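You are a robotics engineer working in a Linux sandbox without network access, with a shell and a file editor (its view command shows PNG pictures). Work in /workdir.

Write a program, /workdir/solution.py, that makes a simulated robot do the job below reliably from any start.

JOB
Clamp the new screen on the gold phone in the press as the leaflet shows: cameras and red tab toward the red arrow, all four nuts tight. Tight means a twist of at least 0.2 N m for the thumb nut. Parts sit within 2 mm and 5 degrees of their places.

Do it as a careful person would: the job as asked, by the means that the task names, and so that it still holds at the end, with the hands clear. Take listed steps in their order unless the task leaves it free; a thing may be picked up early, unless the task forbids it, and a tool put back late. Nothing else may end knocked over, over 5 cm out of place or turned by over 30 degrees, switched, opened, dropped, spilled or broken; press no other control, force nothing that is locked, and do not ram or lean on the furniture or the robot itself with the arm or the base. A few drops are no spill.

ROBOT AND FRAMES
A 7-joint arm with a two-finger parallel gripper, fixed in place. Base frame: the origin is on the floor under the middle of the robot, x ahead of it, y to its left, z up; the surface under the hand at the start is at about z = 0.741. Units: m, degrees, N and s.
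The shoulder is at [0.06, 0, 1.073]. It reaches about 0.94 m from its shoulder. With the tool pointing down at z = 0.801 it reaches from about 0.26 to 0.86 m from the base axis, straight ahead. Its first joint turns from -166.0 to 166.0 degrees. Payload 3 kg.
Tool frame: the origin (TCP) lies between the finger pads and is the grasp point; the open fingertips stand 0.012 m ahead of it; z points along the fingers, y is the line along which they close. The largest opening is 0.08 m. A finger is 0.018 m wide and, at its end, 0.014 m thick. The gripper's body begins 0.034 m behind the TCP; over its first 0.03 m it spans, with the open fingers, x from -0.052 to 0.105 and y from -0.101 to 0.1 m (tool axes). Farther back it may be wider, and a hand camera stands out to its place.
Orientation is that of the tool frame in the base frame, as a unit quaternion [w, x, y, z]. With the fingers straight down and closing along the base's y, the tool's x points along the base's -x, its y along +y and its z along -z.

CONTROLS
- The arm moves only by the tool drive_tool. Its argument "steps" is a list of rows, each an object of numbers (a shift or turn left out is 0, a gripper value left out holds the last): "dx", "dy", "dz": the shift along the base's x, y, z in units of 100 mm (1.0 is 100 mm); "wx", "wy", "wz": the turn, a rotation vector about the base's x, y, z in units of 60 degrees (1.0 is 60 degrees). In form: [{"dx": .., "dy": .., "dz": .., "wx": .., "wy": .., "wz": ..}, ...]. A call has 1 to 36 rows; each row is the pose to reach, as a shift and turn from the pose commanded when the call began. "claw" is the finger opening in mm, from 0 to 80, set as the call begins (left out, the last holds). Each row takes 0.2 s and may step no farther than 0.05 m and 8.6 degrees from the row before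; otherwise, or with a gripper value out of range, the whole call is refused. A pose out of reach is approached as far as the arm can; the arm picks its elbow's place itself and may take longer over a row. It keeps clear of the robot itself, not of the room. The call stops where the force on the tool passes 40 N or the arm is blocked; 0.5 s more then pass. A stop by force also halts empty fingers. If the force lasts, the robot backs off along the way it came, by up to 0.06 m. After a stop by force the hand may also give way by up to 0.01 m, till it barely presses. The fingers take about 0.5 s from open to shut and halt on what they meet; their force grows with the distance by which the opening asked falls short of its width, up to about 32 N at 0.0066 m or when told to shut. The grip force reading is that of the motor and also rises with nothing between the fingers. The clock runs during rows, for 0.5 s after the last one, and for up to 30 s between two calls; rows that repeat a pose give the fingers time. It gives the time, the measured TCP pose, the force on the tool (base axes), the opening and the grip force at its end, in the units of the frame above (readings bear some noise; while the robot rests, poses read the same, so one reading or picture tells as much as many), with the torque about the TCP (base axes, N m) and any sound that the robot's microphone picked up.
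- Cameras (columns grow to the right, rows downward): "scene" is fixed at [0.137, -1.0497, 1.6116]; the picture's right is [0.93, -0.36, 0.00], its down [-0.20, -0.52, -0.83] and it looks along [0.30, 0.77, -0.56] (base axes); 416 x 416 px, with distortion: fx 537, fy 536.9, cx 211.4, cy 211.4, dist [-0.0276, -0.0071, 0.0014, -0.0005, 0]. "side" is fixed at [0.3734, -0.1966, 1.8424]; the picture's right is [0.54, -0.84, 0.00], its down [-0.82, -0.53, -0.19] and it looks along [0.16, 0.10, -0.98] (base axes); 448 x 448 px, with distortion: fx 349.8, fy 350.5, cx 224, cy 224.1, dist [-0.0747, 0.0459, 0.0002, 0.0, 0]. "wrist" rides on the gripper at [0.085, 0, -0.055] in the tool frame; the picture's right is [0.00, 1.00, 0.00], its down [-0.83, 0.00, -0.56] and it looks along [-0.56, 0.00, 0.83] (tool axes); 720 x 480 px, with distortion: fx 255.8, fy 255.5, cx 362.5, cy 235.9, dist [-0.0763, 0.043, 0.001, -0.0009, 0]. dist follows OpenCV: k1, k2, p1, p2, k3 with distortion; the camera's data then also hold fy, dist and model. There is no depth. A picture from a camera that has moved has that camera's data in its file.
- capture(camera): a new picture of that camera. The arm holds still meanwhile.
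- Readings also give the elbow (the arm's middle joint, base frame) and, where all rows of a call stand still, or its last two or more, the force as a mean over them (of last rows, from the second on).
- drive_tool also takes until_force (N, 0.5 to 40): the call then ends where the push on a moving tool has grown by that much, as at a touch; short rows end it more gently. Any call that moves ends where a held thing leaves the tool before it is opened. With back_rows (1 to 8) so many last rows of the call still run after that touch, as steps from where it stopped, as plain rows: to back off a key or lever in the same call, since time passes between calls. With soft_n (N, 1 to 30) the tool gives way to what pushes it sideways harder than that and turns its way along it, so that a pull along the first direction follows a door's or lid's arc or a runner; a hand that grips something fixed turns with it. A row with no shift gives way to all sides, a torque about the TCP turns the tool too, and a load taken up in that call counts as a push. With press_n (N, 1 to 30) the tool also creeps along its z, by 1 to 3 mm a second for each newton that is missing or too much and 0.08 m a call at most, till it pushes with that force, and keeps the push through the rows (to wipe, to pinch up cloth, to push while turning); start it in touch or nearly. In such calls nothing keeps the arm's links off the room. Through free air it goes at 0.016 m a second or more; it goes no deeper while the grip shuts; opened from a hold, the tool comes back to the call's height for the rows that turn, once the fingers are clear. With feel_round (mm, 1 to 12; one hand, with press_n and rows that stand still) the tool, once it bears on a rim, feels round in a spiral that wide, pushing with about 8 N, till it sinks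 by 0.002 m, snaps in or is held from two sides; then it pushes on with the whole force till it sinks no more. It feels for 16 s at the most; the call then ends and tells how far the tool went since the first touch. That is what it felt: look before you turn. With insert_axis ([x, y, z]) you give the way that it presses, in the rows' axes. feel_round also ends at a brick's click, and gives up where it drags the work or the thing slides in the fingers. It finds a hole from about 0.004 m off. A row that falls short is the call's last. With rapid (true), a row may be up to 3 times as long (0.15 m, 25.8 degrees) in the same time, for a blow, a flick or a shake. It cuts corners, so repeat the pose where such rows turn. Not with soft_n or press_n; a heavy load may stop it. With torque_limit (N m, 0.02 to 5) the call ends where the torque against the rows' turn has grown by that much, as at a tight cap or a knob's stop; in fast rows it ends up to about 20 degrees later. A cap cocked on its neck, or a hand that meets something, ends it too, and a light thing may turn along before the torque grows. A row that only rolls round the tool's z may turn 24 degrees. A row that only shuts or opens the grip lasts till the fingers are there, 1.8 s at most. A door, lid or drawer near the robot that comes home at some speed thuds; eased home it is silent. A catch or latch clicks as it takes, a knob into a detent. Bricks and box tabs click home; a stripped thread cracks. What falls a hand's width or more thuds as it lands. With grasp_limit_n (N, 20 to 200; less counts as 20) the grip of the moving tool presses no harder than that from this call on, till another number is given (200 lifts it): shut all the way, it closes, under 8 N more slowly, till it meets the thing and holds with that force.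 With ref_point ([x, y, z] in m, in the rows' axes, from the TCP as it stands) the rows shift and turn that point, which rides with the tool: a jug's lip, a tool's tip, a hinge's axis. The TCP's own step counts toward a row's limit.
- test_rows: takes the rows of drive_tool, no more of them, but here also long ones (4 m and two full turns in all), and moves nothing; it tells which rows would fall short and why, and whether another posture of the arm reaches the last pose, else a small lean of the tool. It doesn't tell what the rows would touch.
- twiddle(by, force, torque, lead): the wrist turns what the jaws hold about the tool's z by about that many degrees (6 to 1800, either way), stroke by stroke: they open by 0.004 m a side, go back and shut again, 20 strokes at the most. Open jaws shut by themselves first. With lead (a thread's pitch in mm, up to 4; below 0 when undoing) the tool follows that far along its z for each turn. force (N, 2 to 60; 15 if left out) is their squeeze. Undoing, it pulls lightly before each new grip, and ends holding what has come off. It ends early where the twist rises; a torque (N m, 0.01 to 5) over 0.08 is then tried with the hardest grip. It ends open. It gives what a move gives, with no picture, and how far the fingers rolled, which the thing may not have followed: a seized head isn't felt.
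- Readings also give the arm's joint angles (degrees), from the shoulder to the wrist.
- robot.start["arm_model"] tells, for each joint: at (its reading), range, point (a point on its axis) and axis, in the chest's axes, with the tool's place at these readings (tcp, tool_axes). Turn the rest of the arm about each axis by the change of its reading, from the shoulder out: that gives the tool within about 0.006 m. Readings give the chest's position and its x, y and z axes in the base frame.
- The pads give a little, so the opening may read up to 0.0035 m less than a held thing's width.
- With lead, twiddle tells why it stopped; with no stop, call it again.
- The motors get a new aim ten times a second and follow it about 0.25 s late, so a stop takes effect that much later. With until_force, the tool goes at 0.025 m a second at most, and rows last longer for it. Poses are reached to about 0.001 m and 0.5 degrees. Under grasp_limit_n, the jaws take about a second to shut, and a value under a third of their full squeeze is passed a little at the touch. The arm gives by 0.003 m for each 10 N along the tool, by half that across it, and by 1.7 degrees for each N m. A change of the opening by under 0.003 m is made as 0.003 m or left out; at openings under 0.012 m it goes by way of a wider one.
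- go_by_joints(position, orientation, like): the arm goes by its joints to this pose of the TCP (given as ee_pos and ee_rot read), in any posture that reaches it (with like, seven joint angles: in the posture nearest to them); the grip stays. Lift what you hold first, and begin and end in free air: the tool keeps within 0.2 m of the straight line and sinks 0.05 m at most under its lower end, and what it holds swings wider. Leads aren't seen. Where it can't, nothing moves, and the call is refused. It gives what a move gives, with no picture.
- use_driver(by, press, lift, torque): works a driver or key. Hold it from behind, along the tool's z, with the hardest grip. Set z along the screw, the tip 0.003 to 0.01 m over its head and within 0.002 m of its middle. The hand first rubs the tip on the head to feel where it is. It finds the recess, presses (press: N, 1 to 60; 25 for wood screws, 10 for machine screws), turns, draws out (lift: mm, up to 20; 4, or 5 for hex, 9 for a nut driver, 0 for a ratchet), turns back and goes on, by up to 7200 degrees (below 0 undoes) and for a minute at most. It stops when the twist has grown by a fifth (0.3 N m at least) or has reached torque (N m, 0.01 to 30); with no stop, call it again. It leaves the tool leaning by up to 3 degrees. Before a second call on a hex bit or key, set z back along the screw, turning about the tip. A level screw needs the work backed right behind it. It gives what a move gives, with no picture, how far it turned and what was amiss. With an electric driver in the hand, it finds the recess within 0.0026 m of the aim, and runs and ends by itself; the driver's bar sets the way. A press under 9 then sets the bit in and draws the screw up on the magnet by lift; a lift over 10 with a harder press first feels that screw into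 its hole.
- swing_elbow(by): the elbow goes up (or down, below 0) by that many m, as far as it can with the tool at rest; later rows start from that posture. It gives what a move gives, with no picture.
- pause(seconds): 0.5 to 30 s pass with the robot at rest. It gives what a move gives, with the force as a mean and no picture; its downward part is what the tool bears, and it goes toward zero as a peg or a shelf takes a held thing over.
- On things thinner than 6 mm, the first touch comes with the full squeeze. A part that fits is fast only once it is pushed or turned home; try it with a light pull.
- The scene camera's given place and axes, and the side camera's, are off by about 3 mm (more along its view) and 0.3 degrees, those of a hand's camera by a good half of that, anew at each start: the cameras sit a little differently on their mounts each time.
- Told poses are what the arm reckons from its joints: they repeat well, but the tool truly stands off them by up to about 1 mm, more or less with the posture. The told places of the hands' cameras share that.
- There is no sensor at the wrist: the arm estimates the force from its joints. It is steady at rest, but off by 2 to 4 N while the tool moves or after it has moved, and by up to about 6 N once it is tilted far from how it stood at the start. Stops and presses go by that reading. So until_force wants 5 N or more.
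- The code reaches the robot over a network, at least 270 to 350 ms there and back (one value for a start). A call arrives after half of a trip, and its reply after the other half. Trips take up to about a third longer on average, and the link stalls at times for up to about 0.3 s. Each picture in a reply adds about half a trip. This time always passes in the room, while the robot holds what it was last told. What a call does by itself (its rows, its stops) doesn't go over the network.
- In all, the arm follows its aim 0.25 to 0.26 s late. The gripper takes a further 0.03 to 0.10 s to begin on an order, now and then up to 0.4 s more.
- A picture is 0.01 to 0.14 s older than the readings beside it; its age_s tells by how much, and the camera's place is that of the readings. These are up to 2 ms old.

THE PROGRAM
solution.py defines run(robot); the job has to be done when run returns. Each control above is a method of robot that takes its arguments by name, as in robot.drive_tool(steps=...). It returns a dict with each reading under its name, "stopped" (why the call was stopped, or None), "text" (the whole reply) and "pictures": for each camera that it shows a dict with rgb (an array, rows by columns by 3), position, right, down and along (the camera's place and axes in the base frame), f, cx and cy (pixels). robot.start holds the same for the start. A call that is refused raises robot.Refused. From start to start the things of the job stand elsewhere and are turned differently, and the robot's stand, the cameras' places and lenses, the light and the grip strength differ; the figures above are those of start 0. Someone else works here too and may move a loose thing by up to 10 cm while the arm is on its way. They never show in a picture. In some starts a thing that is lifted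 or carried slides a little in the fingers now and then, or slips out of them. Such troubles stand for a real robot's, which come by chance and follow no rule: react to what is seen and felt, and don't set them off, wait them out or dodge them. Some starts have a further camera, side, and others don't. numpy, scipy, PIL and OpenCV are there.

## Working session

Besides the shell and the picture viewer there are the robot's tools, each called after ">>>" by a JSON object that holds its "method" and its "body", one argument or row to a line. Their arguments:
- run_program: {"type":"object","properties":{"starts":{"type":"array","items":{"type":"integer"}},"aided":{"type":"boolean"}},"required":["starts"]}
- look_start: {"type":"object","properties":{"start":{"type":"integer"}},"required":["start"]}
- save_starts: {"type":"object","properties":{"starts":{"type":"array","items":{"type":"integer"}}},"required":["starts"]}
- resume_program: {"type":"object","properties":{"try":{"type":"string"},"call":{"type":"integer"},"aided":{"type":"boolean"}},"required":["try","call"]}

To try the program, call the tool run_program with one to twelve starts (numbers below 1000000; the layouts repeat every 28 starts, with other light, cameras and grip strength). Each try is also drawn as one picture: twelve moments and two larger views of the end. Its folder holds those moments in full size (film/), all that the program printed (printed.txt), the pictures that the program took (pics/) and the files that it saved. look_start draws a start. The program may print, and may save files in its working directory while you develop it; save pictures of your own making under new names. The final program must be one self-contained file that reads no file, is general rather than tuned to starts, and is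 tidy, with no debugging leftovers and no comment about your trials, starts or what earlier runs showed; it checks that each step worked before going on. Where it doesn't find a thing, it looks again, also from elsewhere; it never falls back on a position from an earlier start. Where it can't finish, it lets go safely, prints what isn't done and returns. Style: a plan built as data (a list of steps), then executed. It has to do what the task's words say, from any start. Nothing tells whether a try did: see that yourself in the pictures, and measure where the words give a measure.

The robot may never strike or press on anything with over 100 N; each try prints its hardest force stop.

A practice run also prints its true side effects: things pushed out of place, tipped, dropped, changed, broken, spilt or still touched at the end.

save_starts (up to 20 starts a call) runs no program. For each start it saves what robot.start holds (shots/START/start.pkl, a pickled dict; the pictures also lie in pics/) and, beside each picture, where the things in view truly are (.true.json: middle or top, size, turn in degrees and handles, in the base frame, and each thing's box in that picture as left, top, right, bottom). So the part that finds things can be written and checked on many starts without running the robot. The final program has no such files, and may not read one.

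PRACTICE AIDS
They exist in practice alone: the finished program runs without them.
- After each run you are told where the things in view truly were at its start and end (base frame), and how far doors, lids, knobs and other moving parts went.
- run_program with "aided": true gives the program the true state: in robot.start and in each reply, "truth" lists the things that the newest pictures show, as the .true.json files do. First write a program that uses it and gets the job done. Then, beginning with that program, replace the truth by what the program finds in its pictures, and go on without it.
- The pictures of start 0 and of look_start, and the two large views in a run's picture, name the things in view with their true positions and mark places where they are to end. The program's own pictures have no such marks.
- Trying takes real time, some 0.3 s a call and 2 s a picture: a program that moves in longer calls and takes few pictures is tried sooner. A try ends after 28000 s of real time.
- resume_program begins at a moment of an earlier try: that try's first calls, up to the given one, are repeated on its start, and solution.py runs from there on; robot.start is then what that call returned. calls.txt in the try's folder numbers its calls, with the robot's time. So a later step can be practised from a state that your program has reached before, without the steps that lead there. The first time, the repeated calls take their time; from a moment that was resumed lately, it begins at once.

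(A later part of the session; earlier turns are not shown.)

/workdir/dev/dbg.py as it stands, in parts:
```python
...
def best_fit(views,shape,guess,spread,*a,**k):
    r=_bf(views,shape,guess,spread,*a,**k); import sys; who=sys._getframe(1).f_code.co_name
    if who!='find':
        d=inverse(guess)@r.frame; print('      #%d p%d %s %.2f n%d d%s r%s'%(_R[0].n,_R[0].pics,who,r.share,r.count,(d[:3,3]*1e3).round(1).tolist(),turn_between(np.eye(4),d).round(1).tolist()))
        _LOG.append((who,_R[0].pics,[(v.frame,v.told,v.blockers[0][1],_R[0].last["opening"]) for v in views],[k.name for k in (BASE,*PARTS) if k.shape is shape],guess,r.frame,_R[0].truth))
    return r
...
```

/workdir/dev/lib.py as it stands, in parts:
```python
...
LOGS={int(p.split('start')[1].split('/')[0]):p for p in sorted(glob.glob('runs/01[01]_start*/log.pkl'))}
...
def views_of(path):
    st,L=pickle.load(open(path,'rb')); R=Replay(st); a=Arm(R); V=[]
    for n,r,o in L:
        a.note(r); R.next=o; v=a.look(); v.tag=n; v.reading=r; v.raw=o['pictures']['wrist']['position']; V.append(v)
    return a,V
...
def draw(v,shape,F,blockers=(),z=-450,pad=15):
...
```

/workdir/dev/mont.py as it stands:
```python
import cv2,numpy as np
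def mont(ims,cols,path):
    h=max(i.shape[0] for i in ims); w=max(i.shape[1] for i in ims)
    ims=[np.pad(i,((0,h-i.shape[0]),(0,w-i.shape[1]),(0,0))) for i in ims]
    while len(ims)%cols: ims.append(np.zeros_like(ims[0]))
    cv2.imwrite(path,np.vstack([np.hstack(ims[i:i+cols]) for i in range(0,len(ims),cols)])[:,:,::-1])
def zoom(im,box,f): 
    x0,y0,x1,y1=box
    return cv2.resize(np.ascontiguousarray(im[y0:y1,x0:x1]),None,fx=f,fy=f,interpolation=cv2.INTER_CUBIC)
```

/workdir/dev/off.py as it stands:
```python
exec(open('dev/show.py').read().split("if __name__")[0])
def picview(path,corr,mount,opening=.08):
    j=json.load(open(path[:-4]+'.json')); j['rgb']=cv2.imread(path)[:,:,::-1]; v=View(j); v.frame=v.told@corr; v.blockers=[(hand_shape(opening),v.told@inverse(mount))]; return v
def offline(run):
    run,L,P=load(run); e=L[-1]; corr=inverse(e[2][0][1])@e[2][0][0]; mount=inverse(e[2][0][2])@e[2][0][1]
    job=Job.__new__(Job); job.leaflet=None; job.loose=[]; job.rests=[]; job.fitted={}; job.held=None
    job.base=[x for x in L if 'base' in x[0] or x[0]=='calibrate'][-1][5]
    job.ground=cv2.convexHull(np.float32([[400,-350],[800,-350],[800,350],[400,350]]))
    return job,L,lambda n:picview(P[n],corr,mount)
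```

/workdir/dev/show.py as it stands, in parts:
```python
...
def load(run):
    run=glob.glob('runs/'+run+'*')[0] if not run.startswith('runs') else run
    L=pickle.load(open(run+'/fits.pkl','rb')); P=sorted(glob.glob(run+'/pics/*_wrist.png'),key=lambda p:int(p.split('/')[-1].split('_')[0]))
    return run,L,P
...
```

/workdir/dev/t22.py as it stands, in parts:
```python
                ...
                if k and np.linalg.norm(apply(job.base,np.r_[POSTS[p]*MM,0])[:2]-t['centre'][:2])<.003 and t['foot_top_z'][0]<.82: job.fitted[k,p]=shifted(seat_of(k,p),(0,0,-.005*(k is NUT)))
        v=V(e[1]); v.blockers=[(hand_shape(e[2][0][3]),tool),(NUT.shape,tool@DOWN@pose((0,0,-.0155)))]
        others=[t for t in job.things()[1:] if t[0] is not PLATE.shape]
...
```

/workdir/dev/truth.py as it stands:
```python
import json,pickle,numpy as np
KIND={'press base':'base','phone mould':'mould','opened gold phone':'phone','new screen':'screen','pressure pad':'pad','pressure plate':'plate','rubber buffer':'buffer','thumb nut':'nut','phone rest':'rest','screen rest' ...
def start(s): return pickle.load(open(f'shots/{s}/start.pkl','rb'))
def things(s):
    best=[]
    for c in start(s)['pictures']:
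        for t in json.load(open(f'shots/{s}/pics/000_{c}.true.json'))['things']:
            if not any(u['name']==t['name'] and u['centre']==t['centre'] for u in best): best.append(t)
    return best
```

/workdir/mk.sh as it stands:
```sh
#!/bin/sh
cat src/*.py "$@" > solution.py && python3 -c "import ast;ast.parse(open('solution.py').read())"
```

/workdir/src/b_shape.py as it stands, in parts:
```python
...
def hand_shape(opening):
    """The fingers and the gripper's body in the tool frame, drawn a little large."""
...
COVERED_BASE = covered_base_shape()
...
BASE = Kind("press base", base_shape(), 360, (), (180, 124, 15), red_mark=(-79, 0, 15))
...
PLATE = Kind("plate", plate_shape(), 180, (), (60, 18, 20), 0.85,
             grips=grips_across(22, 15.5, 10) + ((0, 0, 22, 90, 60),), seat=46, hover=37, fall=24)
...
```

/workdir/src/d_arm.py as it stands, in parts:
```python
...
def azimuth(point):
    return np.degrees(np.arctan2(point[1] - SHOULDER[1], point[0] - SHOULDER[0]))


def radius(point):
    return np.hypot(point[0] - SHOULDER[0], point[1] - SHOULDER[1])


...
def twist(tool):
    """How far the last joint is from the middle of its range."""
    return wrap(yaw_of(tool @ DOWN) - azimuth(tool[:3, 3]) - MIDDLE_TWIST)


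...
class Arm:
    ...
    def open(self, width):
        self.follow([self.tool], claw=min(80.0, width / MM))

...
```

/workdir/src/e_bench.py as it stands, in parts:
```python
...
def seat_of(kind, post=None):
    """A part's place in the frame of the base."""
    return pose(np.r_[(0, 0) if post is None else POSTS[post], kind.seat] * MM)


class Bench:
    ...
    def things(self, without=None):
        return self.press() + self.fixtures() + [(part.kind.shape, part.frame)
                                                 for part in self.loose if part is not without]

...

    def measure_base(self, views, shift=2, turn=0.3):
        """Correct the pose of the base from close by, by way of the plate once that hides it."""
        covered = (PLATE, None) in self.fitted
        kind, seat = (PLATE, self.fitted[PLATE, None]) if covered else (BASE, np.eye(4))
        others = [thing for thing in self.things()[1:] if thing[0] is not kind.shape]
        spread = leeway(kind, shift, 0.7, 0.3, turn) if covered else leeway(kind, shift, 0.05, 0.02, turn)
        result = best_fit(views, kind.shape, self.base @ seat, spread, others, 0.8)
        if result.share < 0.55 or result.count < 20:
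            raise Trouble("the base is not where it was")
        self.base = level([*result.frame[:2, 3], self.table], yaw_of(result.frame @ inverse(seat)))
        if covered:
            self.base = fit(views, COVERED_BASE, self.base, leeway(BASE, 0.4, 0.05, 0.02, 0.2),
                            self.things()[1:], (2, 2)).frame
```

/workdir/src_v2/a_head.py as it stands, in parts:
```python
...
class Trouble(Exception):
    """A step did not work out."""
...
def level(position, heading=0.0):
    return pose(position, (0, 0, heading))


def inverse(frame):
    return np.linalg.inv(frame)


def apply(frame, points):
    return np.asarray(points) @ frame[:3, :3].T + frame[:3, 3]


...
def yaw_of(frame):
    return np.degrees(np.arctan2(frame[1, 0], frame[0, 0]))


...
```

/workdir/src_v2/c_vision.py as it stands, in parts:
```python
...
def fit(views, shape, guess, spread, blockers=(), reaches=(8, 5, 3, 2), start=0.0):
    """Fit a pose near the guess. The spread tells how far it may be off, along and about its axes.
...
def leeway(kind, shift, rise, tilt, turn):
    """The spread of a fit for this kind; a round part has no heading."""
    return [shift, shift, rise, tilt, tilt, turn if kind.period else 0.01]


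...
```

```bash
cd /workdir && cat > /tmp/t.py <<'E'
exec(open('dev/off.py').read())
job,L,V=offline('022_start62'); ims=[]
for e in [e for e in L if e[0]=='measure_base' and not e[3] and len(e[2])==1][::3]:
    v=V(e[1]); print(e[1],((v.frame-e[2][0][0])[:3,3]*1e3).round(2), (e[5][:3,3]*1e3).round(1), [(t['name'],t['centre'],t['yaw']) for t in e[6] if t['name'] in('press base','pressure plate')])
    v.blockers=[(hand_shape(e[2][0][3]),e[2][0][2])]
    r=best_fit([v],PLATE.shape,e[5]@seat_of(PLATE),leeway(PLATE,2,.7,.3,.3),(),.8); print('   plate',(r.frame[:3,3]*1e3).round(1))
    ims.append(draw(v,PLATE.shape,e[5]@seat_of(PLATE),z=-650))
mont(ims[:4],2,'view/a.png')
E
python3 /tmp/t.py
```

```text
61 [ 1.18 -0.36  0.12] [558.1 538.7 742.9] [('press base', [0.558, 0.538, 0.78], -47.0), ('pressure plate', [0.559, 0.538, 0.801], -47.0)]
   plate [559.8 538.2 789.2]
67 [ 1.55 -0.37 -0.03] [558.1 538.7 742.9] [('press base', [0.558, 0.538, 0.78], -47.0), ('pressure plate', [0.559, 0.538, 0.801], -47.0)]
   plate [560.1 538.3 789.3]
93 [ 1.31 -0.34 -0.56] [557.9 539.  743. ] [('press base', [0.558, 0.538, 0.78], -47.0), ('pressure plate', [0.559, 0.538, 0.801], -47.0)]
   plate [560.3 538.2 789. ]
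99 [ 1.23 -0.92  0.01] [558.2 538.5 742.9] [('press base', [0.558, 0.538, 0.78], -47.0), ('pressure plate', [0.559, 0.538, 0.801], -47.0)]
   plate [559.7 538.4 789.1]
109 [ 2.22  0.44 -0.01] [558.  538.  742.9] [('press base', [0.558, 0.538, 0.78], -47.0), ('pressure plate', [0.559, 0.538, 0.801], -47.0)]
   plate [560.8 538.5 789.1]
116 [ 2.31  0.62 -0.22] [558.1 538.  743. ] [('press base', [0.558, 0.538, 0.78], -47.0), ('pressure plate', [0.559, 0.538, 0.801], -47.0)]
   plate [560.6 538.2 789. ]
```

View /workdir/view/a.png

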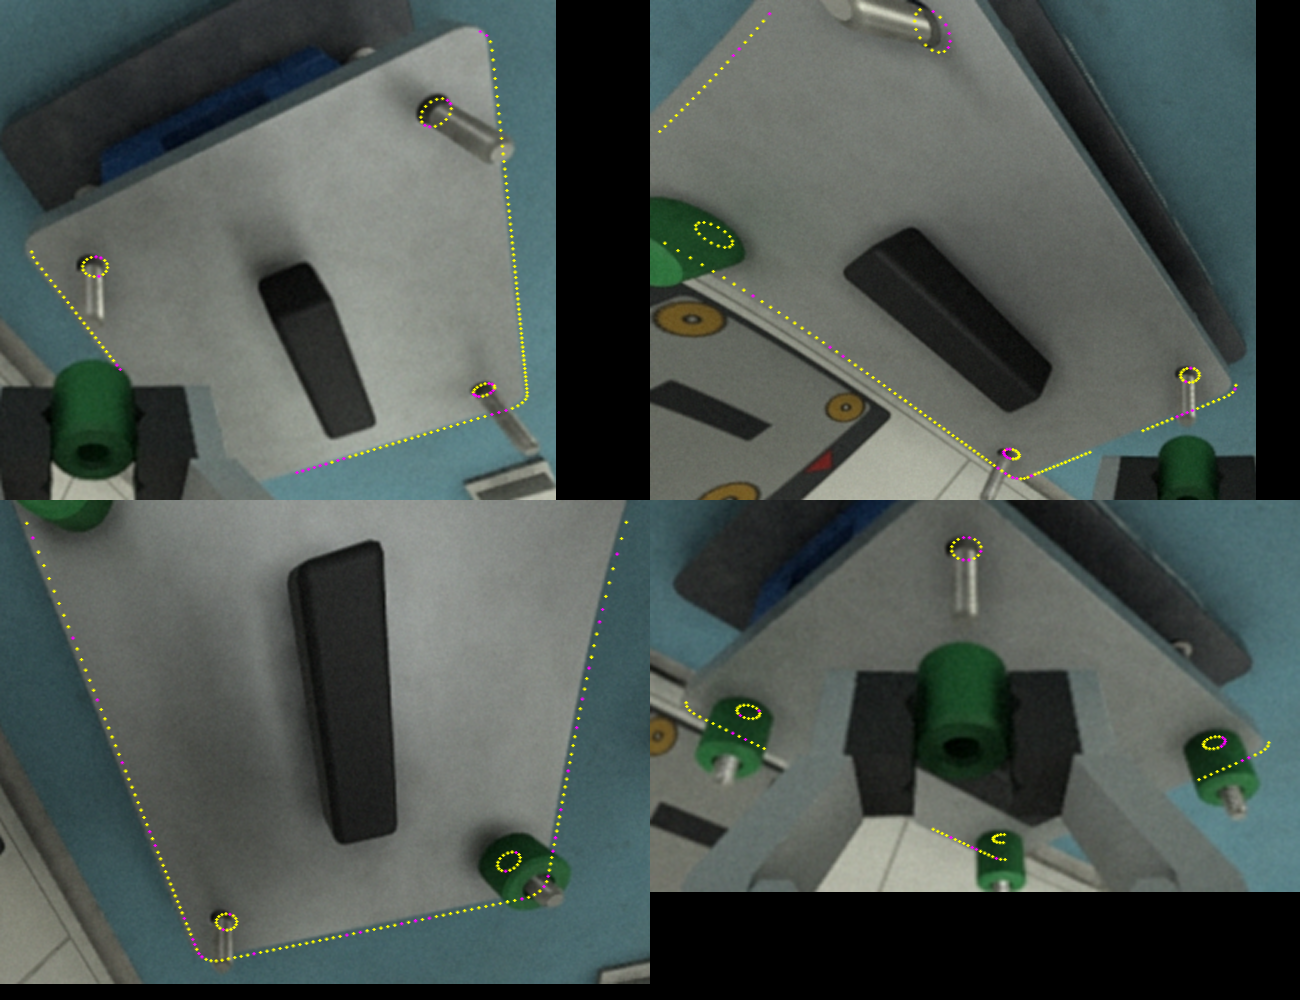

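```bash
cd /workdir && cat > /tmp/t.py <<'E'
exec(open('dev/off.py').read())
run,L,P=load('022_start62'); J={j[0]:j for j in pickle.load(open(run+'/joints.pkl','rb'))}
for e in L[::14]:
    j=json.load(open(P[e[1]][:-4]+'.json')); told=e[2][-1][1]; tool=e[2][-1][2]
    print(e[1],e[0],((np.array(j['position'])-told[:3,3])*1e3).round(2), (apply(inverse(tool),j['position'])*1e3).round(2), (apply(inverse(told),e[2][-1][0][:3,3])*1e3).round(2))
print(j.keys())
E
python3 /tmp/t.py
```

```text
8 calibrate [ 1.87 -0.71  0.02] [ 85.68  -0.97 -55.12] [0. 0. 0.]
36 measure [ 1.73 -0.2   0.65] [ 85.42  -0.9  -55.74] [-0.45 -0.36 -0.6 ]
48 measure [ 1.81 -0.27 -0.18] [ 85.48  -0.98 -54.92] [-0.45 -0.36 -0.6 ]
60 measure [ 1.8  -0.87 -0.23] [ 85.57  -1.14 -54.87] [-0.45 -0.36 -0.6 ]
67 measure_base [ 1.55 -0.37 -0.03] [ 84.72  -1.32 -55.08] [-0.45 -0.36 -0.6 ]
93 measure_held [ 1.31 -0.34 -0.56] [ 84.92  -0.89 -54.54] [-0.45 -0.36 -0.6 ]
102 measure [ 0.78 -0.78 -0.25] [ 84.47  -0.9  -54.86] [-0.45 -0.36 -0.6 ]
110 measure_held [ 2.3   0.46 -0.23] [ 86.29  -0.41 -54.86] [-0.45 -0.36 -0.6 ]
121 measure_held [ 2.35  0.14 -0.34] [ 86.22  -0.68 -54.75] [-0.45 -0.36 -0.6 ]
133 measure_nut [ 2.38  0.46 -0.26] [ 86.31  -0.64 -54.84] [-0.45 -0.36 -0.6 ]
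150 measure_base [ 2.15 -0.74 -0.19] [ 85.89  -1.17 -54.9 ] [-0.45 -0.36 -0.6 ]
dict_keys(['position', 'right', 'down', 'along', 'f', 'cx', 'cy', 'fy', 'dist', 'model', 'age_s'])
```

```bash
cd /workdir && cat > /tmp/t.py <<'E'
exec(open('dev/lib.py').read())
for s in (34,44):
    a,V=views_of(LOGS[s]); print(s,(a.mount[:3,3]*1e3).round(2))
    for v in V[::3]:
        tool=v.blockers[0][1]; print(v.tag,(apply(inverse(tool),v.raw)*1e3).round(2),((v.raw-v.told[:3,3])*1e3).round(2),'az %.0f tw %.0f r %.2f'%(azimuth(tool[:3,3]),twist(tool),radius(tool[:3,3])))
E
python3 /tmp/t.py; head -30 dev/cam0.py
```

```text
34 [ 84.3  -0.4 -55.3]
start [ 84.21  -0.67 -55.28] [ 0.09 -0.27 -0.02] az 37 tw -82 r 0.44
near [ 84.35  -0.11 -55.26] [-0.15  0.25 -0.04] az 22 tw -45 r 0.37
far [ 84.72  -1.34 -55.37] [ 0.72 -0.74 -0.01] az 69 tw -45 r 0.62
cal [ 84.53  -0.26 -55.14] [-0.12  0.24 -0.16] az 47 tw -125 r 0.70
cal [ 84.82  -0.72 -54.98] [-0.18 -0.66 -0.13] az 47 tw -45 r 0.70
44 [ 85.2   1.  -55.3]
start [ 85.08   1.15 -55.33] [0.12 0.15 0.03] az 1 tw -46 r 0.46
near [ 84.59   1.01 -55.19] [ 0.56  0.24 -0.11] az 22 tw -45 r 0.37
far [ 8.400e+01  1.000e-02 -5.481e+01] [ 1.38  0.84 -0.28] az 69 tw -45 r 0.62
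cal [ 85.41   1.02 -55.29] [-0.16  0.13 -0.01] az 47 tw -125 r 0.70
cal [ 84.23   0.71 -55.01] [ 0.76  0.41 -0.61] az 47 tw -45 r 0.70
import numpy as np, cv2
class V:
    def __init__(s,p):
        s.rgb=p['rgb']; s.t=np.array(p['position'],float); s.R=np.array([p['right'],p['down'],p['along']],float).T
        u,_,vt=np.linalg.svd(s.R); s.R=u@vt
        s.f=np.array([p['f'],p['fy']]); s.c=np.array([p['cx'],p['cy']]); s.d=np.array(p['dist'],float)
    def proj(s,P):
        q=(np.asarray(P)-s.t)@s.R; x=q[...,0]/q[...,2]; y=q[...,1]/q[...,2]
        k1,k2,p1,p2,k3=s.d; r=x*x+y*y; g=1+r*(k1+r*(k2+r*k3))
        return np.stack([x*g+2*p1*x*y+p2*(r+2*x*x),y*g+p1*(r+2*y*y)+2*p2*x*y],-1)*s.f+s.c
    def rect(s,c,yaw,hx,hy,res):
        a=np.radians(yaw); ex=np.array([np.cos(a),np.sin(a),0]); ey=np.array([-np.sin(a),np.cos(a),0])
        X,Y=np.meshgrid(np.arange(-hx,hx+1e-9,res),np.arange(hy,-hy-1e-9,-res))
        uv=s.proj(np.array(c)+X[...,None]*ex+Y[...,None]*ey).astype(np.float32)
        return cv2.remap(s.rgb,uv[...,0],uv[...,1],cv2.INTER_CUBIC)
def grid(im,hx,hy,res,step=0.01):
    im=im.copy()
    for x in np.arange(-int(hx/step),int(hx/step)+1)*step:
        u=int(round((x+hx)/res)); im[::4,min(u,im.shape[1]-1)]=(255,255,0)
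        cv2.putText(im,str(int(round(x*1000))),(u-8,10),0,0.35,(255,255,0),1)
    for y in np.arange(-int(hy/step),int(hy/step)+1)*step:
        v=int(round((hy-y)/res)); im[min(v,im.shape[0]-1),::4]=(255,255,0)
        cv2.putText(im,str(int(round(y*1000))),(0,v+3),0,0.35,(255,255,0),1)
    return im
```

```bash
cd /workdir && sed -i 's/v=V(e\[1\]); v.blockers/v=V(e[1]); v.frame,v.told=e[2][0][:2]; v.blockers/' dev/t22.py && python3 dev/t22.py 022_start61 022_start62 022_start65 022_start70 022_start57 022_start67
```

```text
022_start61 19 min share [0.85 0.85 0.86] n 28.0 mean [-0.12 -0.39 46.2  -0.05 -0.26] max [0.42 1.05 0.43 0.85]
022_start62 18 min share [0.82 0.83 0.85] n 29.0 mean [ 0.32  0.4  46.19  0.2   0.26] max [1.08 0.83 1.22 0.75]
022_start65 20 min share [0.73 0.81 0.83] n 58.0 mean [ 0.25  0.19 46.31  0.16  0.11] max [0.7  0.88 0.73 0.98]
022_start70 18 min share [0.76 0.79 0.82] n 29.0 mean [-0.38  0.16 46.22 -0.25  0.06] max [0.89 0.52 0.69 0.23]
022_start57 18 min share [0.72 0.79 0.79] n 28.0 mean [-0.25  0.22 46.05 -0.13  0.09] max [1.3  0.99 1.22 0.81]
022_start67 16 min share [0.73 0.79 0.82] n 29.0 mean [-0.25  0.12 46.27 -0.17  0.  ] max [0.88 1.2  0.76 1.18]
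```

```bash
cd /workdir && python3 - <<'E'
s=open('src/e_bench.py').read()
a=s.index('    def measure_base(self')
s=s[:a]+'''    def measure_base(self, views, shift=2, turn=0.3):
        """Correct the pose of the base from close by, by way of the plate once that hides it."""
        covered = (PLATE, None) in self.fitted
        if covered:
            kind, seat, play = PLATE, self.fitted[PLATE, None], (0.7, 0.3)
        else:
            kind, seat, play = BASE, np.eye(4), (0.05, 0.02)
        others = [thing for thing in self.things()[1:] if thing[0] is not kind.shape]
        result = best_fit(views, kind.shape, self.base @ seat, leeway(kind, shift, *play, turn),
                          others, 0.8)
        if result.share < 0.55 or result.count < 15:
            raise Trouble("the base is not where it was")
        self.base = level([*result.frame[:2, 3], self.table], yaw_of(result.frame @ inverse(seat)))
        if covered:
            self.base = fit(views, COVERED_BASE, self.base, leeway(BASE, 0.6, 0.05, 0.02, 0.2),
                            self.things()[1:], (3, 2, 2)).frame
'''
open('src/e_bench.py','w').write(s)
E
python3 dev/t22.py 022_start61 022_start62 022_start65 022_start70 022_start57 022_start67; ./mk.sh dev/dbg.py
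```

```text
022_start61 19 min share [0.85 0.85 0.86] n 28.0 mean [-0.12 -0.39 46.2  -0.05 -0.25] max [0.42 1.05 0.53 0.81]
022_start62 18 min share [0.82 0.83 0.85] n 29.0 mean [ 0.32  0.4  46.19  0.18  0.21] max [1.08 0.83 1.27 0.82]
022_start65 20 min share [0.73 0.81 0.83] n 58.0 mean [ 0.25  0.19 46.31  0.1   0.07] max [0.7  0.88 0.77 1.05]
022_start70 18 min share [0.76 0.79 0.82] n 29.0 mean [-0.38  0.16 46.22 -0.14  0.05] max [0.89 0.52 0.47 0.24]
022_start57 18 min share [0.72 0.79 0.79] n 28.0 mean [-0.25  0.22 46.05 -0.09  0.05] max [1.3  0.99 1.2  0.89]
022_start67 16 min share [0.73 0.79 0.82] n 29.0 mean [-2.500e-01  1.200e-01  4.627e+01 -1.100e-01  1.000e-02] max [0.88 1.2  0.67 1.18]
```

>>> {"method": "run_program", "body": {
  "starts": [100,106,93,95,96,99,101,104,84,94],
  "aided": true
}}

```text
start 100: the program ran to its end; ended at 605 s after 307 calls; force stops 0; side effects: none; picture: runs/024_start100/film.png
truly, at the start (base frame, m): press base middle [0.596, 0.583, 0.78], turned -35.0 degrees; phone mould middle [0.47, 0.749, 0.755], turned -28.0 degrees; opened gold phone middle [0.295, 0.631, 0.76], turned -28.0 degrees; new screen middle [0.356, 0.711, 0.757], turned -39.0 degrees; pressure pad middle [0.648, 0.35, 0.747], turned -45.0 degrees; pressure plate middle [0.763, 0.455, 0.755], turned -36.0 degrees; rubber buffer middle [0.481, 0.531, 0.75], turned 180.0 degrees; rubber buffer middle [0.55, 0.319, 0.75], turned -42.0 degrees; rubber buffer middle [0.749, 0.31, 0.75], turned -70.0 degrees; rubber buffer middle [0.574, 0.457, 0.75], turned -40.0 degrees; thumb nut middle [0.458, 0.487, 0.749], turned -161.0 degrees; thumb nut middle [0.636, 0.27, 0.749], turned -108.0 degrees; thumb nut middle [0.713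, 0.241, 0.749], turned -177.0 degrees; thumb nut middle [0.509, 0.276, 0.747], turned -125.0 degrees
truly, at the end (base frame, m): press base middle [0.552, 0.542, 0.78], turned -35.0 degrees; phone mould middle [0.552, 0.542, 0.77], turned -35.0 degrees; opened gold phone middle [0.552, 0.541, 0.771], turned -35.0 degrees; new screen middle [0.553, 0.542, 0.776], turned -35.0 degrees; pressure pad middle [0.553, 0.541, 0.783], turned -34.0 degrees; pressure plate middle [0.839, 0.392, 0.755], turned -36.0 degrees; rubber buffer middle [0.507, 0.422, 0.75], turned 165.0 degrees; rubber buffer middle [0.55, 0.319, 0.75], turned -42.0 degrees; rubber buffer middle [0.749, 0.31, 0.75], turned -70.0 degrees; rubber buffer middle [0.391, 0.518, 0.75], turned -67.0 degrees; thumb nut middle [0.458, 0.487, 0.749], turned -161.0 degrees; thumb nut middle [0.636, 0.27, 0.749], turned -108.0 degrees; thumb nut middle [0.713, 0.241, 0.749], turned -177.0 degrees; thumb nut middle [0.509, 0.276, 0.747], turned -125.0 degrees; phone rest middle [0.295, 0.631, 0.749], turned -28.0 degrees; screen rest middle [0.356, 0.711, 0.749], turned -39.0 degrees
Trouble with the step 'slide the plate onto the four posts': the plate is not in the fingers.
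Trouble with the step 'slide the plate onto the four posts': the plate is out of reach.
Trouble with the step 'slide the plate onto the four posts': the plate is out of reach.
Trouble with the step 'slide the plate onto the four posts': the plate is out of reach.
Trouble with the step 'slide the plate onto the four posts': the plate is out of reach.
Not done: slide the plate onto the four posts; put a buffer on post 1; put a buffer on post 2; put a buffer on post 3; put a buffer on post 4; screw a | last: == #305 t588 cpu112 slide the plate onto the four posts  grip 32.5

start 106: the program ran to its end; ended at 1633 s after 831 calls; force stops 0; side effects: none; picture: runs/024_start106/film.png
truly, at the start (base frame, m): press base middle [0.665, 0.109, 0.78], turned -163.0 degrees; phone mould middle [0.778, 0.422, 0.755], turned -76.0 degrees; opened gold phone middle [0.544, 0.293, 0.76], turned -68.0 degrees; new screen middle [0.671, 0.368, 0.757], turned -99.0 degrees; pressure pad middle [0.576, -0.081, 0.747], turned -118.0 degrees; pressure plate middle [0.754, -0.157, 0.755], turned 2.0 degrees; rubber buffer middle [0.815, 0.205, 0.75], turned -14.0 degrees; rubber buffer middle [0.567, 0.392, 0.75], turned -160.0 degrees; rubber buffer middle [0.467, 0.187, 0.748], turned -141.0 degrees; rubber buffer middle [0.812, 0.151, 0.75], turned 96.0 degrees; thumb nut middle [0.437, 0.021, 0.747], turned 15.0 degrees; thumb nut middle [0.675, 0.257, 0.749], turned -123.0 degrees; thumb nut middle [0.526, 0.176, 0.749], turned 54.0 degrees; thumb nut middle [0.813, 0.086, 0.749], turned 135.0 degrees; phone rest middle [0.544, 0.293, 0.749], turned -68.0 degrees
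truly, at the end (base frame, m): press base middle [0.666, 0.109, 0.78], turned -163.0 degrees; phone mould middle [0.666, 0.108, 0.77], turned 17.0 degrees; opened gold phone middle [0.666, 0.108, 0.77], turned -163.0 degrees; new screen middle [0.666, 0.108, 0.776], turned -163.0 degrees; pressure pad middle [0.666, 0.109, 0.782], turned -162.0 degrees; pressure plate middle [0.666, 0.108, 0.8], turned 17.0 degrees; rubber buffer middle [0.733, 0.082, 0.803], turned 39.0 degrees; rubber buffer middle [0.625, 0.049, 0.803], turned 163.0 degrees; rubber buffer middle [0.706, 0.168, 0.803], turned -118.0 degrees; rubber buffer middle [0.599, 0.135, 0.803], turned 150.0 degrees; thumb nut middle [0.706, 0.168, 0.819], turned 64.0 degrees; thumb nut middle [0.626, 0.049, 0.819], turned 87.0 degrees; thumb nut middle [0.733, 0.082, 0.819], turned 60.0 degrees; thumb nut middle [0.599, 0.135, 0.819], turned -113.0 degrees; phone rest middle [0.544, 0.293, 0.749], turned -68.0 degrees; screen rest middle [0.671, 0.368, 0.749], turned -99.0 degrees
Trouble with the step 'screw a nut onto post 1': the arm was stopped (stopped in row 4: the held thing left the tool; the commanded pose is now the me
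The screen is clamped on the phone, and all four nuts are tight. | last: == #829 t1630 cpu71 take the hand away 0000000011001101110111111111 grip 41.8

start 93: the program ran to its end; ended at 1476 s after 709 calls; force stops 0; side effects: none; picture: runs/024_start93/film.png
truly, at the start (base frame, m): press base middle [0.689, -0.058, 0.78], turned 0.0 degrees; phone mould middle [0.757, 0.267, 0.755], turned -77.0 degrees; opened gold phone middle [0.488, 0.167, 0.759], turned -70.0 degrees; new screen middle [0.619, 0.128, 0.757], turned -88.0 degrees; pressure pad middle [0.62, -0.194, 0.747], turned 15.0 degrees; pressure plate middle [0.815, -0.334, 0.755], turned -155.0 degrees; rubber buffer middle [0.785, 0.076, 0.75], turned 160.0 degrees; rubber buffer middle [0.481, 0.068, 0.748], turned -133.0 degrees; rubber buffer middle [0.717, 0.091, 0.75], turned -82.0 degrees; rubber buffer middle [0.388, -0.211, 0.748], turned -151.0 degrees; thumb nut middle [0.767, -0.198, 0.749], turned 120.0 degrees; thumb nut middle [0.575, -0.28, 0.749], turned 9.0 degrees; thumb nut middle [0.56, -0.036, 0.749], turned 95.0 degrees; thumb nut middle [0.493, -0.135, 0.747], turned -88.0 degrees
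truly, at the end (base frame, m): press base middle [0.686, -0.06, 0.78], turned -2.0 degrees; phone mould middle [0.685, -0.06, 0.77], turned 178.0 degrees; opened gold phone middle [0.686, -0.06, 0.77], turned -3.0 degrees; new screen middle [0.685, -0.06, 0.776], turned -2.0 degrees; pressure pad middle [0.685, -0.061, 0.782], turned -3.0 degrees; pressure plate middle [0.686, -0.06, 0.8], turned 178.0 degrees; rubber buffer middle [0.74, -0.106, 0.803], turned 169.0 degrees; rubber buffer middle [0.631, -0.013, 0.803], turned -150.0 degrees; rubber buffer middle [0.628, -0.103, 0.803], turned -115.0 degrees; rubber buffer middle [0.743, -0.017, 0.803], turned -123.0 degrees; thumb nut middle [0.74, -0.107, 0.819], turned -95.0 degrees; thumb nut middle [0.628, -0.103, 0.819], turned -175.0 degrees; thumb nut middle [0.631, -0.013, 0.819], turned 165.0 degrees; thumb nut middle [0.743, -0.017, 0.819], turned -89.0 degrees; leaflet middle [0.936, 0.005, 0.873], turned -91.0 degrees; screen rest middle [0.619, 0.128, 0.749], turned -88.0 degrees
Trouble with the step 'screw a nut onto post 4': the nut is not on its post.
The screen is clamped on the phone, and all four nuts are tight. | last: == #707 t1472 cpu79 take the hand away 00001100111111011111 grip 30.7

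start 95: the program ran to its end; ended at 1516 s after 784 calls; force stops 0; side effects: none; picture: runs/024_start95/film.png
truly, at the start (base frame, m): press base middle [0.535, 0.589, 0.78], turned -43.0 degrees; phone mould middle [0.342, 0.779, 0.755], turned 133.0 degrees; opened gold phone middle [0.215, 0.592, 0.76], turned -54.0 degrees; new screen middle [0.32, 0.633, 0.757], turned -33.0 degrees; pressure pad middle [0.462, 0.37, 0.747], turned 98.0 degrees; pressure plate middle [0.798, 0.447, 0.755], turned 48.0 degrees; rubber buffer middle [0.44, 0.71, 0.75], turned 2.0 degrees; rubber buffer middle [0.285, 0.504, 0.748], turned 81.0 degrees; rubber buffer middle [0.471, 0.503, 0.75], turned -104.0 degrees; rubber buffer middle [0.596, 0.255, 0.75], turned -88.0 degrees; thumb nut middle [0.62, 0.453, 0.749], turned -77.0 degrees; thumb nut middle [0.37, 0.492, 0.749], turned 151.0 degrees; thumb nut middle [0.408, 0.451, 0.749], turned -134.0 degrees; thumb nut middle [0.676, 0.503, 0.749], turned -9.0 degrees
truly, at the end (base frame, m): press base middle [0.523, 0.563, 0.78], turned -43.0 degrees; phone mould middle [0.523, 0.563, 0.77], turned -43.0 degrees; opened gold phone middle [0.523, 0.563, 0.771], turned -43.0 degrees; new screen middle [0.523, 0.563, 0.776], turned -43.0 degrees; pressure pad middle [0.523, 0.563, 0.782], turned 138.0 degrees; pressure plate middle [0.523, 0.562, 0.8], turned 137.0 degrees; rubber buffer middle [0.533, 0.492, 0.803], turned -34.0 degrees; rubber buffer middle [0.512, 0.633, 0.803], turned 39.0 degrees; rubber buffer middle [0.594, 0.557, 0.804], turned -15.0 degrees; rubber buffer middle [0.451, 0.567, 0.803], turned -54.0 degrees; thumb nut middle [0.512, 0.634, 0.819], turned 31.0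 degrees; thumb nut middle [0.451, 0.568, 0.819], turned -172.0 degrees; thumb nut middle [0.594, 0.558, 0.819], turned 71.0 degrees; thumb nut middle [0.533, 0.492, 0.819], turned 95.0 degrees; leaflet middle [0.655, 0.747, 0.873], turned -45.0 degrees; screen rest middle [0.32, 0.633, 0.749], turned -33.0 degrees
The screen is clamped on the phone, and all four nuts are tight. | last: == #782 t1513 cpu86 take the hand away 00000100110111111111 grip 35.6

start 96: the program ran to its end; ended at 1529 s after 731 calls; force stops 0; side effects: none; picture: runs/024_start96/film.png
truly, at the start (base frame, m): press base middle [0.504, 0.556, 0.78], turned -6.0 degrees; phone mould middle [0.368, 0.795, 0.755], turned -31.0 degrees; opened gold phone middle [0.24, 0.613, 0.76], turned -30.0 degrees; new screen middle [0.27, 0.737, 0.757], turned -43.0 degrees; pressure pad middle [0.636, 0.351, 0.747], turned -52.0 degrees; pressure plate middle [0.82, 0.464, 0.755], turned -168.0 degrees; rubber buffer middle [0.362, 0.648, 0.75], turned 164.0 degrees; rubber buffer middle [0.426, 0.312, 0.748], turned 146.0 degrees; rubber buffer middle [0.416, 0.676, 0.75], turned 163.0 degrees; rubber buffer middle [0.384, 0.336, 0.748], turned -38.0 degrees; thumb nut middle [0.334, 0.503, 0.749], turned -44.0 degrees; thumb nut middle [0.513, 0.32, 0.749], turned -74.0 degrees; thumb nut middle [0.379, 0.411, 0.747], turned -130.0 degrees; thumb nut middle [0.764, 0.288, 0.747], turned -145.0 degrees
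truly, at the end (base frame, m): press base middle [0.504, 0.553, 0.78], turned -7.0 degrees; phone mould middle [0.504, 0.553, 0.77], turned -7.0 degrees; opened gold phone middle [0.504, 0.553, 0.77], turned -7.0 degrees; new screen middle [0.504, 0.553, 0.776], turned -7.0 degrees; pressure pad middle [0.504, 0.553, 0.782], turned -7.0 degrees; pressure plate middle [0.504, 0.553, 0.8], turned -7.0 degrees; rubber buffer middle [0.565, 0.591, 0.803], turned 159.0 degrees; rubber buffer middle [0.454, 0.604, 0.803], turned 157.0 degrees; rubber buffer middle [0.553, 0.501, 0.803], turned 161.0 degrees; rubber buffer middle [0.443, 0.515, 0.803], turned -60.0 degrees; thumb nut middle [0.553, 0.501, 0.819], turned -10.0 degrees; thumb nut middle [0.454, 0.605, 0.819], turned -30.0 degrees; thumb nut middle [0.565, 0.59, 0.819], turned -60.0 degrees; thumb nut middle [0.442, 0.516, 0.819], turned -54.0 degrees; leaflet middle [0.64, 0.777, 0.873], turned -45.0 degrees; phone rest middle [0.24, 0.613, 0.749], turned -30.0 degrees
Trouble with the step 'slide the plate onto the four posts': the plate is out of reach.
The screen is clamped on the phone, and all four nuts are tight. | last: == #729 t1526 cpu108 take the hand away 00000110011011111111 grip 28.8

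start 99: the program ran to its end; ended at 1565 s after 775 calls; force stops 0; side effects: none; picture: runs/024_start99/film.png
truly, at the start (base frame, m): press base middle [0.504, 0.598, 0.78], turned -45.0 degrees; phone mould middle [0.33, 0.822, 0.755], turned 121.0 degrees; opened gold phone middle [0.29, 0.573, 0.76], turned -36.0 degrees; new screen middle [0.288, 0.709, 0.757], turned -54.0 degrees; pressure pad middle [0.548, 0.269, 0.747], turned 150.0 degrees; pressure plate middle [0.7, 0.432, 0.755], turned -135.0 degrees; rubber buffer middle [0.395, 0.418, 0.75], turned 55.0 degrees; rubber buffer middle [0.509, 0.453, 0.75], turned -18.0 degrees; rubber buffer middle [0.446, 0.755, 0.75], turned 87.0 degrees; rubber buffer middle [0.547, 0.158, 0.748], turned -176.0 degrees; thumb nut middle [0.756, 0.265, 0.747], turned 155.0 degrees; thumb nut middle [0.546, 0.393, 0.749], turned -40.0 degrees; thumb nut middle [0.239, 0.494, 0.747], turned -16.0 degrees; thumb nut middle [0.603, 0.503, 0.749], turned 42.0 degrees
truly, at the end (base frame, m): press base middle [0.504, 0.578, 0.78], turned -44.0 degrees; phone mould middle [0.505, 0.578, 0.77], turned -44.0 degrees; opened gold phone middle [0.505, 0.578, 0.77], turned -44.0 degrees; new screen middle [0.505, 0.577, 0.776], turned -44.0 degrees; pressure pad middle [0.505, 0.578, 0.782], turned 135.0 degrees; pressure plate middle [0.504, 0.577, 0.8], turned -44.0 degrees; rubber buffer middle [0.576, 0.571, 0.803], turned 51.0 degrees; rubber buffer middle [0.513, 0.506, 0.803], turned 19.0 degrees; rubber buffer middle [0.496, 0.649, 0.803], turned 123.0 degrees; rubber buffer middle [0.433, 0.585, 0.803], turned -137.0 degrees; thumb nut middle [0.576, 0.571, 0.819], turned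 -136.0 degrees; thumb nut middle [0.496, 0.649, 0.819], turned 35.0 degrees; thumb nut middle [0.433, 0.585, 0.819], turned 34.0 degrees; thumb nut middle [0.513, 0.506, 0.819], turned 57.0 degrees; leaflet middle [0.642, 0.763, 0.873], turned -45.0 degrees; phone rest middle [0.29, 0.573, 0.749], turned -36.0 degrees
The screen is clamped on the phone, and all four nuts are tight. | last: == #773 t1562 cpu92 take the hand away 000000000000011111111111 grip 28.7

start 101: the program ran to its end; ended at 1630 s after 775 calls; force stops 1, the hardest at 40 N; side effects: none; picture: runs/024_start101/film.png
truly, at the start (base frame, m): press base middle [0.539, -0.409, 0.78], turned 45.0 degrees; phone mould middle [0.845, -0.284, 0.755], turned -166.0 degrees; opened gold phone middle [0.511, -0.192, 0.759], turned -109.0 degrees; new screen middle [0.645, -0.246, 0.757], turned -140.0 degrees; pressure pad middle [0.357, -0.634, 0.747], turned 32.0 degrees; pressure plate middle [0.418, -0.768, 0.755], turned 38.0 degrees; rubber buffer middle [0.263, -0.432, 0.748], turned 2.0 degrees; rubber buffer middle [0.605, -0.151, 0.75], turned -135.0 degrees; rubber buffer middle [0.475, -0.305, 0.75], turned 8.0 degrees; rubber buffer middle [0.36, -0.532, 0.75], turned -99.0 degrees; thumb nut middle [0.323, -0.481, 0.749], turned 48.0 degrees; thumb nut middle [0.365, -0.401, 0.749], turned -64.0 degrees; thumb nut middle [0.448, -0.526, 0.749], turned 10.0 degrees; thumb nut middle [0.256, -0.507, 0.749], turned -4.0 degrees
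truly, at the end (base frame, m): press base middle [0.537, -0.409, 0.78], turned 47.0 degrees; phone mould middle [0.537, -0.409, 0.77], turned -133.0 degrees; opened gold phone middle [0.538, -0.409, 0.77], turned 47.0 degrees; new screen middle [0.538, -0.409, 0.776], turned 47.0 degrees; pressure pad middle [0.537, -0.409, 0.782], turned 47.0 degrees; pressure plate middle [0.537, -0.409, 0.8], turned 47.0 degrees; rubber buffer middle [0.543, -0.338, 0.803], turned 38.0 degrees; rubber buffer middle [0.531, -0.48, 0.803], turned -171.0 degrees; rubber buffer middle [0.608, -0.399, 0.803], turned 80.0 degrees; rubber buffer middle [0.466, -0.419, 0.803], turned -132.0 degrees; thumb nut middle [0.543, -0.337, 0.819], turned 127.0 degrees; thumb nut middle [0.531, -0.48, 0.819], turned 2.0 degrees; thumb nut middle [0.608, -0.399, 0.819], turned 85.0 degrees; thumb nut middle [0.466, -0.419, 0.819], turned 99.0 degrees; screen rest middle [0.645, -0.246, 0.749], turned -140.0 degrees; leaflet middle [0.705, -0.617, 0.873], turned -135.0 degrees
Trouble with the step 'put a buffer on post 3': the arm was stopped (stopped in row 5: the held thing left the tool; the commanded pose is now the mea
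The screen is clamped on the phone, and all four nuts are tight. | last: == #773 t1626 cpu102 take the hand away 000000010011101111111111 grip 24.8

start 104: the program ran to its end; ended at 1422 s after 667 calls; force stops 0; side effects: none; picture: runs/024_start104/film.png
truly, at the start (base frame, m): press base middle [0.441, 0.654, 0.78], turned -44.0 degrees; phone mould middle [0.336, 0.816, 0.755], turned -33.0 degrees; opened gold phone middle [0.189, 0.557, 0.759], turned -17.0 degrees; new screen middle [0.248, 0.718, 0.757], turned -45.0 degrees; pressure pad middle [0.547, 0.365, 0.747], turned 117.0 degrees; pressure plate middle [0.617, 0.507, 0.755], turned -50.0 degrees; rubber buffer middle [0.409, 0.435, 0.75], turned 61.0 degrees; rubber buffer middle [0.407, 0.529, 0.75], turned -170.0 degrees; rubber buffer middle [0.339, 0.613, 0.75], turned 100.0 degrees; rubber buffer middle [0.301, 0.518, 0.75], turned 175.0 degrees; thumb nut middle [0.486, 0.307, 0.749], turned 161.0 degrees; thumb nut middle [0.52, 0.213, 0.747], turned 138.0 degrees; thumb nut middle [0.415, 0.376, 0.747], turned 140.0 degrees; thumb nut middle [0.643, 0.29, 0.749], turned -121.0 degrees; phone rest middle [0.189, 0.556, 0.748], turned -17.0 degrees
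truly, at the end (base frame, m): press base middle [0.422, 0.628, 0.78], turned -44.0 degrees; phone mould middle [0.422, 0.628, 0.77], turned 136.0 degrees; opened gold phone middle [0.422, 0.628, 0.771], turned -44.0 degrees; new screen middle [0.422, 0.628, 0.776], turned -43.0 degrees; pressure pad middle [0.422, 0.628, 0.783], turned 136.0 degrees; pressure plate middle [0.422, 0.628, 0.801], turned -44.0 degrees; rubber buffer middle [0.412, 0.699, 0.804], turned 103.0 degrees; rubber buffer middle [0.35, 0.634, 0.804], turned -172.0 degrees; rubber buffer middle [0.493, 0.622, 0.804], turned -15.0 degrees; rubber buffer middle [0.431, 0.557, 0.804], turned -160.0 degrees; thumb nut middle [0.413, 0.699, 0.819], turned 156.0 degrees; thumb nut middle [0.494, 0.622, 0.82], turned 76.0 degrees; thumb nut middle [0.35, 0.634, 0.819], turned 33.0 degrees; thumb nut middle [0.49, 0.77, 0.755], turned -81.0 degrees; phone rest middle [0.189, 0.556, 0.748], turned -17.0 degrees; screen rest middle [0.248, 0.718, 0.749], turned -45.0 degrees
Trouble with the step 'screw a nut onto post 1': the arm was stopped (stopped in row 4: the held thing left the tool; the commanded pose is now the me
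Tipped nut [502.3, 374.5, 756.7] y-93.7 t177.9 last 30
Trouble with the step 'screw a nut onto post 3': the nut is not on its post.
Trouble with the step 'screw a nut onto post 3': the nut is out of reach.
Tipped nut [314.8, 473.3, 753.2] y-31.1 t90.3 last 30
Trouble with the step 'screw a nut onto post 4': the nut is out of reach.
Trouble with the step 'screw a nut onto post 4': the nut is out of reach.
Trouble with the step 'screw a nut onto post 4': the nut is out of reach.
Trouble with the step 'screw a nut onto post 4': the nut is out of reach.
Trouble with the step 'screw a nut onto post 4': the nut is out of reach.
Not done: screw a nut onto post 4; tighten the four nuts crosswise; put the press back near its first place; take the hand away. | last: == #665 t1403 cpu250 screw a nut onto post 4  grip 23.7

start 84: the program ran to its end; ended at 1590 s after 848 calls; force stops 0; side effects: none; picture: runs/024_start84/film.png
truly, at the start (base frame, m): press base middle [0.742, -0.014, 0.78], turned -93.0 degrees; phone mould middle [0.752, 0.265, 0.755], turned -93.0 degrees; opened gold phone middle [0.552, 0.262, 0.76], turned -71.0 degrees; new screen middle [0.666, 0.225, 0.757], turned -93.0 degrees; pressure pad middle [0.56, -0.051, 0.747], turned -69.0 degrees; pressure plate middle [0.725, -0.2, 0.755], turned 1.0 degrees; rubber buffer middle [0.634, -0.031, 0.75], turned 86.0 degrees; rubber buffer middle [0.619, 0.05, 0.75], turned -163.0 degrees; rubber buffer middle [0.52, -0.269, 0.75], turned 167.0 degrees; rubber buffer middle [0.397, -0.224, 0.748], turned -139.0 degrees; thumb nut middle [0.573, 0.08, 0.749], turned 130.0 degrees; thumb nut middle [0.768, -0.353, 0.749], turned -104.0 degrees; thumb nut middle [0.564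, -0.169, 0.749], turned 6.0 degrees; thumb nut middle [0.581, -0.305, 0.749], turned -137.0 degrees
truly, at the end (base frame, m): press base middle [0.74, -0.016, 0.78], turned -93.0 degrees; phone mould middle [0.74, -0.016, 0.77], turned -93.0 degrees; opened gold phone middle [0.74, -0.016, 0.77], turned -93.0 degrees; new screen middle [0.74, -0.016, 0.776], turned -93.0 degrees; pressure pad middle [0.74, -0.017, 0.782], turned -92.0 degrees; pressure plate middle [0.74, -0.016, 0.8], turned 87.0 degrees; rubber buffer middle [0.788, 0.037, 0.803], turned 115.0 degrees; rubber buffer middle [0.692, -0.069, 0.803], turned -109.0 degrees; rubber buffer middle [0.781, -0.074, 0.803], turned -172.0 degrees; rubber buffer middle [0.698, 0.042, 0.803], turned -102.0 degrees; thumb nut middle [0.787, 0.038, 0.819], turned 173.0 degrees; thumb nut middle [0.692, -0.069, 0.819], turned 39.0 degrees; thumb nut middle [0.698, 0.042, 0.819], turned 117.0 degrees; thumb nut middle [0.782, -0.074, 0.819], turned -62.0 degrees; leaflet middle [0.94, 0.092, 0.873], turned -90.0 degrees; screen rest middle [0.666, 0.225, 0.749], turned -93.0 degrees
Trouble with the step 'slide the plate onto the four posts': the plate does not sit right in the fingers.
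Trouble with the step 'screw a nut onto post 4': the arm was stopped (stopped in row 4: the held thing left the tool; the commanded pose is now the me
Tipped nut [751.0, -318.9, 755.2] y-166.5 t176.8 last -46
Trouble with the step 'screw a nut onto post 4': the arm was stopped (stopped in row 4: the held thing left the tool; the commanded pose is now the me
Tipped nut [625.3, 12.4, 755.2] y-12.5 t176.7 last -46
Tipped nut [551.8, -8.1, 754.9] y7.4 t94.7 last -46
The screen is clamped on the phone, and all four nuts are tight. | last: == #846 t1587 cpu93 take the hand away 00000000011111111111 grip 38.6

start 94: the program ran to its end; ended at 1534 s after 736 calls; force stops 0; side effects: none; picture: runs/024_start94/film.png
truly, at the start (base frame, m): press base middle [0.723, 0.165, 0.78], turned -90.0 degrees; phone mould middle [0.766, 0.423, 0.755], turned 97.0 degrees; opened gold phone middle [0.58, 0.388, 0.76], turned -87.0 degrees; new screen middle [0.676, 0.375, 0.757], turned -93.0 degrees; pressure pad middle [0.686, -0.207, 0.747], turned 154.0 degrees; pressure plate middle [0.738, -0.041, 0.755], turned -20.0 degrees; rubber buffer middle [0.452, 0.326, 0.748], turned -92.0 degrees; rubber buffer middle [0.81, 0.286, 0.75], turned 86.0 degrees; rubber buffer middle [0.743, 0.291, 0.75], turned -170.0 degrees; rubber buffer middle [0.382, -0.07, 0.748], turned 85.0 degrees; thumb nut middle [0.443, 0.104, 0.747], turned 22.0 degrees; thumb nut middle [0.534, 0.273, 0.749], turned -132.0 degrees; thumb nut middle [0.873, -0.069, 0.747], turned -158.0 degrees; thumb nut middle [0.541, 0.014, 0.749], turned 149.0 degrees; green phone middle [0.61, -0.435, 0.81], turned -90.0 degrees; red phone middle [0.662, -0.435, 0.81], turned -90.0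 degrees
truly, at the end (base frame, m): press base middle [0.722, 0.164, 0.78], turned -89.0 degrees; phone mould middle [0.722, 0.165, 0.77], turned 91.0 degrees; opened gold phone middle [0.722, 0.165, 0.77], turned -89.0 degrees; new screen middle [0.722, 0.165, 0.776], turned -89.0 degrees; pressure pad middle [0.722, 0.165, 0.782], turned -89.0 degrees; pressure plate middle [0.722, 0.165, 0.8], turned 91.0 degrees; rubber buffer middle [0.676, 0.22, 0.803], turned -116.0 degrees; rubber buffer middle [0.766, 0.221, 0.803], turned 130.0 degrees; rubber buffer middle [0.678, 0.108, 0.803], turned -34.0 degrees; rubber buffer middle [0.767, 0.109, 0.803], turned 113.0 degrees; thumb nut middle [0.767, 0.109, 0.819], turned 46.0 degrees; thumb nut middle [0.766, 0.221, 0.819], turned -134.0 degrees; thumb nut middle [0.677, 0.108, 0.819], turned -52.0 degrees; thumb nut middle [0.676, 0.22, 0.819], turned -98.0 degrees; leaflet middle [0.948, 0.192, 0.873], turned -89.0 degrees; screen rest middle [0.676, 0.375, 0.749], turned -93.0 degrees
The screen is clamped on the phone, and all four nuts are tight. | last: == #734 t1531 cpu66 take the hand away 00011000000001111111 grip 25.8
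```

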